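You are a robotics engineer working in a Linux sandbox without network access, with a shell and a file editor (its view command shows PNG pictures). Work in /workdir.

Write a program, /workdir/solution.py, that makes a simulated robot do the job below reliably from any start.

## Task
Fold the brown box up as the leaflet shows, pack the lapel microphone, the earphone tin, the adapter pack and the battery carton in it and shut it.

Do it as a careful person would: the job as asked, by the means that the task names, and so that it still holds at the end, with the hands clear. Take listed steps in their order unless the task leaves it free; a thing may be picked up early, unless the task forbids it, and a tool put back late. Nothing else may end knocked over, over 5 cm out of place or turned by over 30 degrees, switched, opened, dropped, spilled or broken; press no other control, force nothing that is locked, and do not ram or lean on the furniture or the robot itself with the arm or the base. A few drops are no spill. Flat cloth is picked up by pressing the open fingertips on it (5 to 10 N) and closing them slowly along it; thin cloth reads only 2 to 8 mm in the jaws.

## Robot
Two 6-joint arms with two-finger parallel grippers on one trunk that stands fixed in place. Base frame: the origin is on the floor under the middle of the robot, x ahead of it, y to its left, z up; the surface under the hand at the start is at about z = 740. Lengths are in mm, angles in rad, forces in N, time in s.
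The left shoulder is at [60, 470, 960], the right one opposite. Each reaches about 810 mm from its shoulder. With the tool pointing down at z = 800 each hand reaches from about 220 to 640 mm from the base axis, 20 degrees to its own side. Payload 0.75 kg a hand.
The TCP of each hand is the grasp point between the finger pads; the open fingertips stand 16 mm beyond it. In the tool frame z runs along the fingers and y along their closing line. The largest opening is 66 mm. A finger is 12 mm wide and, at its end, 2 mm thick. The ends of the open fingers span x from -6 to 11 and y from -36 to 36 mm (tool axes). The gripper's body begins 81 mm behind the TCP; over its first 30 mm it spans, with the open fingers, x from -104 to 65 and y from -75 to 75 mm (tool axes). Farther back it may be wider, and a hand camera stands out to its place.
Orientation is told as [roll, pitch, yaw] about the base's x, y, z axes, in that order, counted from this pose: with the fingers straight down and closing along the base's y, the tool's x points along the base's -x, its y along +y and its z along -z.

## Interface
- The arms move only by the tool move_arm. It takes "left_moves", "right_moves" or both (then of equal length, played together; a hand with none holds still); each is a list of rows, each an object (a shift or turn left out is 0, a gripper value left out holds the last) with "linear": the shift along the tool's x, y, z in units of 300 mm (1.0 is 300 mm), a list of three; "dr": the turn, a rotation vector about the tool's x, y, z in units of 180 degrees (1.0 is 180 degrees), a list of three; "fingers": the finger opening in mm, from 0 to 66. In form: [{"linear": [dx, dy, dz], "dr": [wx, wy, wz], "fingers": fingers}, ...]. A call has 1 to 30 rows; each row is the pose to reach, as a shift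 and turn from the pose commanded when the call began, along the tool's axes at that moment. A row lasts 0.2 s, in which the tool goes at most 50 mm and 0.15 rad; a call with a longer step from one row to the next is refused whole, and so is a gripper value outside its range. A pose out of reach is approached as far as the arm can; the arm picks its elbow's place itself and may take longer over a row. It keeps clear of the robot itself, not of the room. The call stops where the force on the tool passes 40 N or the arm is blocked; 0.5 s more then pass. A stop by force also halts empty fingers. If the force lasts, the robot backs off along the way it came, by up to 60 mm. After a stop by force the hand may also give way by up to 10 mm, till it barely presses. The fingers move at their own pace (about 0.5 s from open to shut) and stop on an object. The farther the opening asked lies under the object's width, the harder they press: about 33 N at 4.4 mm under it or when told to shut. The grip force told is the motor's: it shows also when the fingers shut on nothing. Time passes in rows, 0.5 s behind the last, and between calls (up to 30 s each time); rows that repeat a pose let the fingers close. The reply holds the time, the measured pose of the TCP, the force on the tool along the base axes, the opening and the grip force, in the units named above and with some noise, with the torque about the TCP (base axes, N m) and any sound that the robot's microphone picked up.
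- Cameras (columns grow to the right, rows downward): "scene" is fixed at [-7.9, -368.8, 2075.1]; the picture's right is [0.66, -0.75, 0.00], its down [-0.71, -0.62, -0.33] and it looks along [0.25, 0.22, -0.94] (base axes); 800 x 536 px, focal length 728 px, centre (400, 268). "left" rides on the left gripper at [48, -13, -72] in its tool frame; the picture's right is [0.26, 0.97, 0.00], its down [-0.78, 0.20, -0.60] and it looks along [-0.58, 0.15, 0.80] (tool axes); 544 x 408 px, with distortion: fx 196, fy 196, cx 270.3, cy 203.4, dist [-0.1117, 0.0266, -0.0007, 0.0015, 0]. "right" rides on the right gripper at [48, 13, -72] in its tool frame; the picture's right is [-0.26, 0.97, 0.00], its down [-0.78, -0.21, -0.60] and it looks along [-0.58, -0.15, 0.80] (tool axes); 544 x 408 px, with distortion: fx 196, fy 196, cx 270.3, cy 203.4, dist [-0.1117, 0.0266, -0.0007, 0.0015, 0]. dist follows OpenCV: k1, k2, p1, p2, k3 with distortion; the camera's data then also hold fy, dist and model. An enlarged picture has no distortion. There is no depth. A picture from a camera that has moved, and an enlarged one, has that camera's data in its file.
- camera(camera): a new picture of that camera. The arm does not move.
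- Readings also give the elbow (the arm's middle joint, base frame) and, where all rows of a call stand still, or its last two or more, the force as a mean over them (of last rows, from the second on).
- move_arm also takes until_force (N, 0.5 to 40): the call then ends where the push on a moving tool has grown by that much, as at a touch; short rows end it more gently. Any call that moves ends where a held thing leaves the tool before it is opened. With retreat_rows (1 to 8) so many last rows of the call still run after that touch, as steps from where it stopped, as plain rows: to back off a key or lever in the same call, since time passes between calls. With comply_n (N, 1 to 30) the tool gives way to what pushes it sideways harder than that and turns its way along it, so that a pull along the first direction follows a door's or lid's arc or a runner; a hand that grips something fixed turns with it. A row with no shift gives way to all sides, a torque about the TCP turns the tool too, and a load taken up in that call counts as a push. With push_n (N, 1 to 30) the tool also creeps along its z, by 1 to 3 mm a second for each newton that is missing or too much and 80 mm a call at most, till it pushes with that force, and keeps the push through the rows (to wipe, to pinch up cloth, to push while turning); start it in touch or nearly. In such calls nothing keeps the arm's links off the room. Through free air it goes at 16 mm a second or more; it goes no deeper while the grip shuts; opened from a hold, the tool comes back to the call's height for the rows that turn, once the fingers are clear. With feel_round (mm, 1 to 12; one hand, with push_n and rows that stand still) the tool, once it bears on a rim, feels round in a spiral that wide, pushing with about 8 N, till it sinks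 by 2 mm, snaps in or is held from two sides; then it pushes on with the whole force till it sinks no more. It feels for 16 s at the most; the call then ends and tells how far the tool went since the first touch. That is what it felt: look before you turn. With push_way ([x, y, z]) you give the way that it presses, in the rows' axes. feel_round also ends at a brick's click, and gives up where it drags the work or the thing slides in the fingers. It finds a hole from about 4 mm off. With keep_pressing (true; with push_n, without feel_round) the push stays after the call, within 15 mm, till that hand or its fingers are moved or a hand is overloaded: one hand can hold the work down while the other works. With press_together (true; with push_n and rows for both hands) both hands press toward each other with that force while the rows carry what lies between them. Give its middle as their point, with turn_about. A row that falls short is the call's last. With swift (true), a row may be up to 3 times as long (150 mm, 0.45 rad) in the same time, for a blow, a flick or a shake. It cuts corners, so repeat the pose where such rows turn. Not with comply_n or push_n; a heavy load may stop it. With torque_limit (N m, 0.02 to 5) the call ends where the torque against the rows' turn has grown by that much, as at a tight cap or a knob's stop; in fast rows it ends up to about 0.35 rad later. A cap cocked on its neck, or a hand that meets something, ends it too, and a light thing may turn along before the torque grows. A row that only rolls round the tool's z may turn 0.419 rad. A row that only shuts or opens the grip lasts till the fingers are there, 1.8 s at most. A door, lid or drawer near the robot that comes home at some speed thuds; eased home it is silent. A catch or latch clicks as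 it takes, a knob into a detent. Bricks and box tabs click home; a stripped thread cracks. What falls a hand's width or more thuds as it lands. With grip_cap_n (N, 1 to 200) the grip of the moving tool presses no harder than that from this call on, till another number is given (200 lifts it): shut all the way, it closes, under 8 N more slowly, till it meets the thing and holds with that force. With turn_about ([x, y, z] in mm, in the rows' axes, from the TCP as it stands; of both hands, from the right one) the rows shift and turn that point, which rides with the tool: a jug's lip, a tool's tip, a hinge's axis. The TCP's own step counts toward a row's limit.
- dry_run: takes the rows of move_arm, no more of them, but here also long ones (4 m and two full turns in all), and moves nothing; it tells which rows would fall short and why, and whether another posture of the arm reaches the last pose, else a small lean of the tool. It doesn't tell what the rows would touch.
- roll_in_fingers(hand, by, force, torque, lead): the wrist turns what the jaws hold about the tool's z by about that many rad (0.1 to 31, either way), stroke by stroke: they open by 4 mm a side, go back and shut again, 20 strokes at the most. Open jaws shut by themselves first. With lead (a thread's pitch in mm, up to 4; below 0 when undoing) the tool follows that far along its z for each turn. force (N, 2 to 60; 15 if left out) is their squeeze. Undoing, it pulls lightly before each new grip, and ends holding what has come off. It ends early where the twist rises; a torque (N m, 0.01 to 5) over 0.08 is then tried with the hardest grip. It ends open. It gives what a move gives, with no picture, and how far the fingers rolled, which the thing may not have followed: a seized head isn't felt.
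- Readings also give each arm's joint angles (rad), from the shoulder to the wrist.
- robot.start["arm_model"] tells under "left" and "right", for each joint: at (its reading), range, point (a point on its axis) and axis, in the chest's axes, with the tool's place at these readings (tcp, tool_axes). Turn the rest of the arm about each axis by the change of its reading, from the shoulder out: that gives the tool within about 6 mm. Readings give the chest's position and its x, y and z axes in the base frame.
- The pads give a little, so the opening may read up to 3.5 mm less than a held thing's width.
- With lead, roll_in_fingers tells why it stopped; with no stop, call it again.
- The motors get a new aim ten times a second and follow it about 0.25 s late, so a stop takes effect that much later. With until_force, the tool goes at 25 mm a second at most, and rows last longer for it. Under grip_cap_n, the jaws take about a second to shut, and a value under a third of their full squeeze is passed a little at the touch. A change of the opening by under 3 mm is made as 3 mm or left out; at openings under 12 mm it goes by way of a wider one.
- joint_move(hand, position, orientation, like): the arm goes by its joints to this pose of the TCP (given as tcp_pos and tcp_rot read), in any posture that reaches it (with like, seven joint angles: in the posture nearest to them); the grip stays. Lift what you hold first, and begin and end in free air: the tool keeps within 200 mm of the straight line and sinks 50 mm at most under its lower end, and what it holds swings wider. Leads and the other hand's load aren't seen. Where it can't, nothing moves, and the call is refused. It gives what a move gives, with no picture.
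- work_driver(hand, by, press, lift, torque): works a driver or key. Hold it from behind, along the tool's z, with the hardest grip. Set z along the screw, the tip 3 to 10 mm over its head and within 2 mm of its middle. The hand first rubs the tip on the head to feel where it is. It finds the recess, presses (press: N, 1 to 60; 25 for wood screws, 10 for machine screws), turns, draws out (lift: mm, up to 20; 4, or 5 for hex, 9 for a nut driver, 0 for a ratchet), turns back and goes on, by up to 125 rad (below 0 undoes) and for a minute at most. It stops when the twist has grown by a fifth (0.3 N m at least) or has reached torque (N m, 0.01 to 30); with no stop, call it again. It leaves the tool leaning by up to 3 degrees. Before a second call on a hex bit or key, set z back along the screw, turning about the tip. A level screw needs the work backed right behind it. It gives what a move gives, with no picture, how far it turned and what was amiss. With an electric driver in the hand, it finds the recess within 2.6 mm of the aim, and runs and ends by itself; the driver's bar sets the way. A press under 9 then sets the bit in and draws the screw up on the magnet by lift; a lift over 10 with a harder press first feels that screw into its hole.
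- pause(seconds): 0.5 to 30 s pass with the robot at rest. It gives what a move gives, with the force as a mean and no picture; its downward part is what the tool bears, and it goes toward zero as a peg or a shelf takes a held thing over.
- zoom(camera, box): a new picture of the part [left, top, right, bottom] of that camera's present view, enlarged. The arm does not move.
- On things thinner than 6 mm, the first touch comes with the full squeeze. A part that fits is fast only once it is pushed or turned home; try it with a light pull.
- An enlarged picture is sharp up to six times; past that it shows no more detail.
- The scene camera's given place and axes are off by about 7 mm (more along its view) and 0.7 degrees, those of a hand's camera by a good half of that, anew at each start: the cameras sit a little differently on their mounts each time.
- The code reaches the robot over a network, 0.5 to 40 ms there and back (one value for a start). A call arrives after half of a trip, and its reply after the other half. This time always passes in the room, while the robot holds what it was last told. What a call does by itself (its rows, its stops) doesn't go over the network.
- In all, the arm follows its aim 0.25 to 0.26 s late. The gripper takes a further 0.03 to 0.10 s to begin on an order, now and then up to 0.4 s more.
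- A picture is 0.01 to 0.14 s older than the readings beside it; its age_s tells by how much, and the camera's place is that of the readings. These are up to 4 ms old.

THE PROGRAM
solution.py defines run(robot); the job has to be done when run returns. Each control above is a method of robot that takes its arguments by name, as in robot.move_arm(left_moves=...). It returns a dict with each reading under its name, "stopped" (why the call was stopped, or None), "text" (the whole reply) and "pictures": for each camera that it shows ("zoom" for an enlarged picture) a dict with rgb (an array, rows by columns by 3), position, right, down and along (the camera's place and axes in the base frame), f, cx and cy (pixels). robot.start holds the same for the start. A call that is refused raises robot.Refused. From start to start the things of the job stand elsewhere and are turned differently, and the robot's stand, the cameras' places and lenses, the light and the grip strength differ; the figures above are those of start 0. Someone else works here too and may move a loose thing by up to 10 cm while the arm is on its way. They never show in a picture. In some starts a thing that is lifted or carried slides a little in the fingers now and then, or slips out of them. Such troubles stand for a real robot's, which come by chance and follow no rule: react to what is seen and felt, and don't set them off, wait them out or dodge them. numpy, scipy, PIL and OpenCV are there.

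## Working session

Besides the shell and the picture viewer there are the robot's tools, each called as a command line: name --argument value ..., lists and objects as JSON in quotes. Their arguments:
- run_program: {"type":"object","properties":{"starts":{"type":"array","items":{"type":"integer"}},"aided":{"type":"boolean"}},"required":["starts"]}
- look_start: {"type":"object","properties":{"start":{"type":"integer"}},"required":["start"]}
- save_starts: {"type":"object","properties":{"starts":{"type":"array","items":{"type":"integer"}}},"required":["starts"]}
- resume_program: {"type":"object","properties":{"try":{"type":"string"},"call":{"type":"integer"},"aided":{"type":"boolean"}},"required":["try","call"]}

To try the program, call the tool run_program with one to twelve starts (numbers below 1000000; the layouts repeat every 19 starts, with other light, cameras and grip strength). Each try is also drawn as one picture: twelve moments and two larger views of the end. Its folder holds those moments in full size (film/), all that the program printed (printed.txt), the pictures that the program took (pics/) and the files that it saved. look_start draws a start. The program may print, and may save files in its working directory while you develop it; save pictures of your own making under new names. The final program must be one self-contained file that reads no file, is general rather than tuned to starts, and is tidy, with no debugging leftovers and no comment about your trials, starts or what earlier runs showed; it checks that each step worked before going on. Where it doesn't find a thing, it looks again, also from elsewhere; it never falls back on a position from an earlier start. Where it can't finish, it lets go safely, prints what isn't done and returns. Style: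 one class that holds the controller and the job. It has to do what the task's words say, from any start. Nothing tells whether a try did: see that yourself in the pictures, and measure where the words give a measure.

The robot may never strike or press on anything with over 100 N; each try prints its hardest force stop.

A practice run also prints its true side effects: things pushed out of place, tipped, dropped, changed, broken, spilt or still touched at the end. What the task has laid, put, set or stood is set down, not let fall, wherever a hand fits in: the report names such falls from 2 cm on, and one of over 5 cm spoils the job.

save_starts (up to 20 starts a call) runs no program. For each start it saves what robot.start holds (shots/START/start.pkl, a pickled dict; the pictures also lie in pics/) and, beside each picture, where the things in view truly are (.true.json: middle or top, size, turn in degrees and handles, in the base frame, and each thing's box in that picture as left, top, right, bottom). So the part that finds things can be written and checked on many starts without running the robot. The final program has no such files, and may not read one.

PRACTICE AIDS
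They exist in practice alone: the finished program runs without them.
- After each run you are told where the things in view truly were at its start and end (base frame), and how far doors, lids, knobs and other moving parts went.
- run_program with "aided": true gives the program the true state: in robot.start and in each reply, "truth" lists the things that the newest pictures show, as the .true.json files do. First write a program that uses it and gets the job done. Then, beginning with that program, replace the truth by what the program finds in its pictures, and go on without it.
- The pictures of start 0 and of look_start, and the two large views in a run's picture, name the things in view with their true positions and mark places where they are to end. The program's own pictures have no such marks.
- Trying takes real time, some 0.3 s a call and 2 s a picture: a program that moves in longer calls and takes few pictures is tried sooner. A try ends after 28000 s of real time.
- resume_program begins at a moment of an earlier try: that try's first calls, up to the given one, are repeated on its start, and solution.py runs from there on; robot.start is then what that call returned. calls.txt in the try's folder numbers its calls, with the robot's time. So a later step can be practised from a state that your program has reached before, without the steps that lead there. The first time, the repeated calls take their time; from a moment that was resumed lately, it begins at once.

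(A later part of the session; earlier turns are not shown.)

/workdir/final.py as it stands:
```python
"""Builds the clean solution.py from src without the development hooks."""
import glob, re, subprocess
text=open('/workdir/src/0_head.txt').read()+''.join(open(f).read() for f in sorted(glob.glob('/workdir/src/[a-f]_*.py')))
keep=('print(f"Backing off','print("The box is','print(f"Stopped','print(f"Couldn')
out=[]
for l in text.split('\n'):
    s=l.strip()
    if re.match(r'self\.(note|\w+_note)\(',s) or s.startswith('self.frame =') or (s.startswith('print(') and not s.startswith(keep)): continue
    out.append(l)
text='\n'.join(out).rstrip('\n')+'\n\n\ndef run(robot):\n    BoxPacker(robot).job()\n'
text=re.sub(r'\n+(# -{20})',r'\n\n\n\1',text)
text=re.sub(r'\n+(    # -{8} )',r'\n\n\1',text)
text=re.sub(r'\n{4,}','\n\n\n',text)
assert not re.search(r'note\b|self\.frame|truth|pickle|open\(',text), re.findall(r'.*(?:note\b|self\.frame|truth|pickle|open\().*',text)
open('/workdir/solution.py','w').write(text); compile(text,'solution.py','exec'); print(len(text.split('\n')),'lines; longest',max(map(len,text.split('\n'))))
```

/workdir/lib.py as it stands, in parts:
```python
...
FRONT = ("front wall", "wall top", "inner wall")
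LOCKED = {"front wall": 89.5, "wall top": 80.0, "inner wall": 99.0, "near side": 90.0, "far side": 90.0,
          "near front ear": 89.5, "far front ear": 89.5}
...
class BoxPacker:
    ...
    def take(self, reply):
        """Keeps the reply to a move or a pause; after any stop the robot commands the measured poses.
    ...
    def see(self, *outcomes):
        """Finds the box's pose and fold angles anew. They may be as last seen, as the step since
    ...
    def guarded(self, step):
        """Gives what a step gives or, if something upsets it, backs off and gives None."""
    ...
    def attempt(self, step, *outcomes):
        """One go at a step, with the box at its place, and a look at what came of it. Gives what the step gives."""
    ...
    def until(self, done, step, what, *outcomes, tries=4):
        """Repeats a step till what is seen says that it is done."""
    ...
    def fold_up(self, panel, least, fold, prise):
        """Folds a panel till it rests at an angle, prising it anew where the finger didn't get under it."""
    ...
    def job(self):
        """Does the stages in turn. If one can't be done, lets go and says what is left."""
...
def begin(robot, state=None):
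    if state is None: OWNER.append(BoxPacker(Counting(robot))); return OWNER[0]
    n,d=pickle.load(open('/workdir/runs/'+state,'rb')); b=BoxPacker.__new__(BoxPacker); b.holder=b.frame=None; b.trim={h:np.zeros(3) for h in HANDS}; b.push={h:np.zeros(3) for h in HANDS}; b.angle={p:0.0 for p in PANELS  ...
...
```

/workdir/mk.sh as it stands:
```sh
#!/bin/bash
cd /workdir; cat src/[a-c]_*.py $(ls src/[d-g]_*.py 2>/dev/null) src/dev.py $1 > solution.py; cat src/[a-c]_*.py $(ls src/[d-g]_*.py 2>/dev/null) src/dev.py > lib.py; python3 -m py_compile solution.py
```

```bash
cd /workdir && cat > e26.py <<'E'
def run(robot):
    b=begin(robot,'092_start1006/state_354.pkl'); b.robot.n=372; b.robot.last=robot.start
    b.guarded(lambda: b.take(robot.start)); b.see()
    angle=b.angle
    def tray():
        prise = partial(b.prise_up, "inner wall", b.prise_front)
        b.attempt(partial(b.prise_front, 18))
        b.fold_up("front wall", 40, partial(b.fold_front, b.raise_front_wall), prise)
        b.until(lambda: angle["front wall"] > 82 and "click" in b.sounds, partial(b.fold_front, b.roll_front_wall),
                   "locking the front wall", dict(zip(FRONT, (56, 55, 25))))
        angle.update(LOCKED)
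        b.seen, b.locked = dict(angle), tuple(LOCKED)
    b.survey=lambda:None; b.fold_tray=tray; b.job()
E
./mk.sh e26.py
```

```text
(no output)
```

resume_program --try "092_start1006" --call 372 --aided true

```text
start 1006: the program ran to its end; ended at 720 s after 18 calls; force stops 1, the hardest at 40 N; side effects: none; picture: runs/096_start1006/film.png
truly, at the start (base frame, mm): brown box middle [449.0, 56.0, 741.0], turned -4.0 degrees; lapel microphone middle [535.0, -300.0, 754.0], turned -100.0 degrees; brown box inside top [449.0, 58.0, 743.0], turned -4.0 degrees; earphone tin middle [456.0, -282.0, 754.0], turned -103.0 degrees; adapter pack middle [383.0, -265.0, 754.0], turned -106.0 degrees; battery carton middle [318.0, -250.0, 753.0], turned -99.0 degrees; brown box left side middle [328.0, 64.0, 741.0], turned to 0.0 degrees (shut 90.0, open 0.0); goods tray middle [430.0, -276.0, 745.0], turned -103.0 degrees; brown box left front ear middle [321.0, -53.0, 741.0], turned to -0.0 degrees (shut 90.0, open 0.0); brown box left back ear middle [336.0, 179.0, 741.0], turned to 0.0 degrees (shut 90.0, open 0.0); brown box front wall middle [442.0, -60.0, 741.0], turned to -0.0 degrees (shut 90.0, open 0.0); brown box back wall middle [457.0, 172.0, 741.0], turned to -0.0 degrees (shut 90.0, open 0.0); brown box wall top middle [440.0, -88.0, 741.0], turned to -0.0 degrees (shut 90.0, open 0.0); brown box inner wall middle [438.0, -115.0, 741.0], turned to 0.0 degrees (shut 90.0, open 0.0); brown box right side middle [570.0, 49.0, 741.0], turned to 0.0 degrees (shut 90.0, open 0.0); brown box right front ear middle [563.0, -69.0, 741.0], turned to -0.0 degrees (shut 90.0, open 0.0)
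truly, at the end (base frame, mm): brown box middle [444.0, 96.0, 742.0], turned 3.0 degrees; lapel microphone middle [535.0, -300.0, 754.0], turned -100.0 degrees; brown box inside top [444.0, 97.0, 743.0], turned 3.0 degrees; earphone tin middle [456.0, -282.0, 754.0], turned -103.0 degrees; adapter pack middle [383.0, -265.0, 754.0], turned -106.0 degrees; battery carton middle [318.0, -250.0, 753.0], turned -99.0 degrees; brown box lid flap middle [426.0, 429.0, 742.0], turned to 0.1 degrees (shut 90.0, open 0.0); brown box left lid wing middle [321.0, 320.0, 742.0], turned to 0.4 degrees (shut 90.0, open 0.0); brown box lid middle [432.0, 323.0, 741.0], turned to 0.0 degrees (shut 90.0, open 0.0); goods tray middle [430.0, -276.0, 745.0], turned -103.0 degrees; brown box right lid wing middle [543.0, 332.0, 742.0], turned to 0.1 degrees (shut 90.0, open 0.0); brown box left back ear middle [370.0, 181.0, 766.0], turned to 87.4 degrees (shut 90.0, open 0.0); brown box back wall middle [438.0, 212.0, 741.0], turned to 0.0 degrees (shut 90.0, open 0.0)
truly, parts that move: brown box left side turns from 90 (shut) to 0 (open) degrees: 0 at the start, 0 to 89.8 on the way, 89.8 at the end; brown box left front ear turns from 90 (shut) to 0 (open) degrees: -0 at the start, -0 to 89.9 on the way, 86.3 at the end; brown box left back ear turns from 90 (shut) to 0 (open) degrees: 0 at the start, 0 to 87.5 on the way, 87.4 at the end; brown box front wall turns from 90 (shut) to 0 (open) degrees: -0 at the start, -0.3 to 0.3 on the way, -0 at the end; brown box back wall turns from 90 (shut) to 0 (open) degrees: -0 at the start, -0 to 0.1 on the way, 0 at the end; brown box wall top turns from 90 (shut) to 0 (open) degrees: -0 at the start, -0 to 7.7 on the way, 0.3 at the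 end; brown box inner wall turns from 90 (shut) to 0 (open) degrees: 0 at the start, 0 to 38.1 on the way, 18.4 at the end; brown box right side turns from 90 (shut) to 0 (open) degrees: 0 at the start, 0 to 86.1 on the way, 86.1 at the end
```

```bash
cd /workdir && d=$(ls -d runs/*_start1006 | tail -1); echo $d; grep -v "easiest\|^STEP" $d/out.txt | sed "s/'near side.*|/|/; s/'near back ear': [0-9.]*, //; s/'far back ear': [0-9.]*, //" | cut -c1-230
```

```text
runs/096_start1006
STOP 372 stopped (right hand): the force on the tool passed its limit at 40 N (the readings are from after the stop); the commanded pose is now the measured one ('left', [31, 37, 106, 70, 27, -107], [-1.2, 1.9, 4.5], [-9.0, 41.0, 
Backing off: stopped (right hand): the force on the tool passed its limit at 40 N (the readings are from after the stop); the commanded pose is now the measured one
SEE 382 prise_front_16 [443. 101.] 3.4 {|  TRUE {'inner wall': 18}
FAILED 382 7, in job
    stages[0][0]()
    ~~~~~~~~~~~~^^
  File "solution.py", line 2108, in tray
    b.attempt(partial(b.prise_front, 18))
    ~~~~~~~~~^^^^^^^^^^^^^^^^^^^^^^^^^^^^
  File "solution.py", line 1849, in attempt
    self.step_note(step)
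    ~~~~~~~~~~~~~~^^^^^^
  File "solution.py", line 2077, in step_note
    save(b,'',quiet=True); print('STEP',b.tag,b.robot.n)
    ~~~~^^^^^^^^^^^^^^^^^
  File "solution.py", line 2026, in save
    pickle.dump((b.robot.n,d),open(f'state_{b.robot.n}.pkl','wb')); quiet or print('== saved',tag,'call',b.robot.n,'t',b.reply['t'])
    ~~~~~~~~~~~^^^^^^^^^^^^^^^^^^^^^^^^^^^^^^^^^^^^^^^^^^^^^^^^^^^
AttributeError: Can't get local object 'run.<locals>.<lambda>'

Stopped: Can't get local object 'run.<locals>.<lambda>'. Not done: folding the sides, the ears and the front wall; raising the back wall; folding the lid's wings and flap; packing the goods; shutting the lid.
```

```bash
cd /workdir && ls && ls src && python3 final.py && wc solution.py && head -60 solution.py
```

```text
__pycache__
an1.py
an10.py
an11.py
an12.py
an13.py
an14.py
an15.py
an16.py
an17.py
an18.py
an2.py
an3.py
an4.py
an5.py
an6.py
an7.py
an8.py
an9.py
cams.py
e1.py
e10.py
e11.py
e12.py
e13.py
e14.py
e15.py
e16.py
e17.py
e18.py
e19.py
e2.py
e20.py
e21.py
e22.py
e23.py
e24.py
e25.py
e26.py
e3.py
e4.py
e5.py
e6.py
e7.py
e8.py
e9.py
ed.py
edges.py
final.py
last.sh
lib.py
lib0.py
lib_old.py
mk.sh
mock.py
mock2.py
mockall.py
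nb.sh
notes.sh
outs.sh
pics
rect.py
replay.py
rs.sh
runs
rv.py
sheet.py
shots
solution.py
src
srch.py
start0
t1.py
t2.py
tmp
vis0.py
vt0.py
vt1.py
vt10.py
vt11.py
vt2.py
vt3.py
vt4.py
vt5.py
vt6.py
vt7.py
vt8.py
vt9.py
0_head.txt
a_geom.py
b_blank.py
b_fit.py
b_goods.py
c_core.py
d_fold.py
dev.py
e_goods.py
e_lid.py
f_job.py
1961 lines; longest 129
  1960  13266 103163 solution.py
"""Folds a flat mailer blank into a box in the leaflet's order, packs four things in it and shuts it.

All three cameras first look at the flat blank, which gives its place, the cameras' true places and
the errors of the joints' readings. One hand then holds the card down while the other bends each
panel so far that it springs back to where it belongs: the sides, their ears, the front wall till
its tabs click, the back wall, the lid's wings and its flap. The goods are found by their colours
and set down on the floor of the box; last, the lid goes over and its flap is tucked in.

After each step the arms move out of the scene camera's view and a model of the box is fitted to the
picture. The step is repeated unless it has worked.

Lengths are in mm and forces in N; fold angles and hand styles are in degrees, other angles in rad.
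"""
import re
from collections import namedtuple
from functools import cache, partial

import cv2
import numpy as np
from scipy.interpolate import interp1d
from scipy.ndimage import gaussian_filter, map_coordinates
from scipy.optimize import least_squares
from scipy.spatial.transform import Rotation


# ---------------------------------------------------------------- rigid motions

DOWN = np.diag([-1.0, 1.0, -1.0])


def rx(a):
    c, s = np.cos(a), np.sin(a)
    return np.array([[1, 0, 0], [0, c, -s], [0, s, c]])


def ry(a):
    c, s = np.cos(a), np.sin(a)
    return np.array([[c, 0, s], [0, 1, 0], [-s, 0, c]])


def rz(a):
    c, s = np.cos(a), np.sin(a)
    return np.array([[c, -s, 0], [s, c, 0], [0, 0, 1]])


def rotvec(R):
    return Rotation.from_matrix(R).as_rotvec()


def rotmat(w):
    return cv2.Rodrigues(np.asarray(w, float))[0]


def pose(R, p):
    T = np.eye(4)
    T[:3, :3] = R
    T[:3, 3] = p
    return T
```

run_program --starts '[1006]'

```text
start 1006: the program ran to its end; ended at 1346 s after 760 calls; force stops 0; side effects: none; picture: runs/097_start1006/film.png
truly, at the start (base frame, mm): brown box middle [449.0, 56.0, 741.0], turned -4.0 degrees; lapel microphone middle [535.0, -300.0, 754.0], turned -100.0 degrees; brown box inside top [449.0, 58.0, 743.0], turned -4.0 degrees; earphone tin middle [456.0, -282.0, 754.0], turned -103.0 degrees; adapter pack middle [383.0, -265.0, 754.0], turned -106.0 degrees; battery carton middle [318.0, -250.0, 753.0], turned -99.0 degrees; brown box left side middle [328.0, 64.0, 741.0], turned to 0.0 degrees (shut 90.0, open 0.0); goods tray middle [430.0, -276.0, 745.0], turned -103.0 degrees; brown box left front ear middle [321.0, -53.0, 741.0], turned to -0.0 degrees (shut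 90.0, open 0.0); brown box left back ear middle [336.0, 179.0, 741.0], turned to 0.0 degrees (shut 90.0, open 0.0); brown box front wall middle [442.0, -60.0, 741.0], turned to -0.0 degrees (shut 90.0, open 0.0); brown box back wall middle [457.0, 172.0, 741.0], turned to -0.0 degrees (shut 90.0, open 0.0); brown box wall top middle [440.0, -88.0, 741.0], turned to -0.0 degrees (shut 90.0, open 0.0); brown box inner wall middle [438.0, -115.0, 741.0], turned to 0.0 degrees (shut 90.0, open 0.0); brown box right side middle [570.0, 49.0, 741.0], turned to 0.0 degrees (shut 90.0, open 0.0); brown box right front ear middle [563.0, -69.0, 741.0], turned to -0.0 degrees (shut 90.0, open 0.0)
truly, at the end (base frame, mm): brown box middle [430.0, -53.0, 741.0], turned -2.0 degrees; brown box inside top [430.0, -51.0, 743.0], turned -2.0 degrees; goods tray middle [430.0, -276.0, 745.0], turned -103.0 degrees
truly, parts that move: brown box left side turns from 90 (shut) to 0 (open) degrees: 0 at the start, 0 to 158.6 on the way, 89.9 at the end; brown box left front ear turns from 90 (shut) to 0 (open) degrees: -0 at the start, -70.9 to 144.2 on the way, 89.6 at the end; brown box left back ear turns from 90 (shut) to 0 (open) degrees: 0 at the start, -70.8 to 147.2 on the way, 89.4 at the end; brown box front wall turns from 90 (shut) to 0 (open) degrees: -0 at the start, -0.3 to 90.6 on the way, 89.5 at the end; brown box back wall turns from 90 (shut) to 0 (open) degrees: -0 at the start, -0.4 to 90.5 on the way, 87.5 at the end; brown box wall top turns from 90 (shut) to 0 (open) degrees: -0 at the start, -1.4 to 98.1 on the way, 79.9 at the end; brown box inner wall turns from 90 (shut) to 0 (open) degrees: 0 at the start, -0.2 to 109.6 on the way, 99.2 at the end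; brown box right side turns from 90 (shut) to 0 (open) degrees: 0 at the start, 0 to 157.5 on the way, 89.9 at the end
The box is folded, packed and shut.
```

```bash
cd /workdir && md5sum solution.py && cp solution.py tmp/final_097.py && cat runs/097_start1006/printed.txt | tail -20 && ls runs | tail -3
```

```text
0ce1f5971c30202399ee11208c7d458b  solution.py
The box is folded, packed and shut.
095_start1006
096_start1006
097_start1006
```

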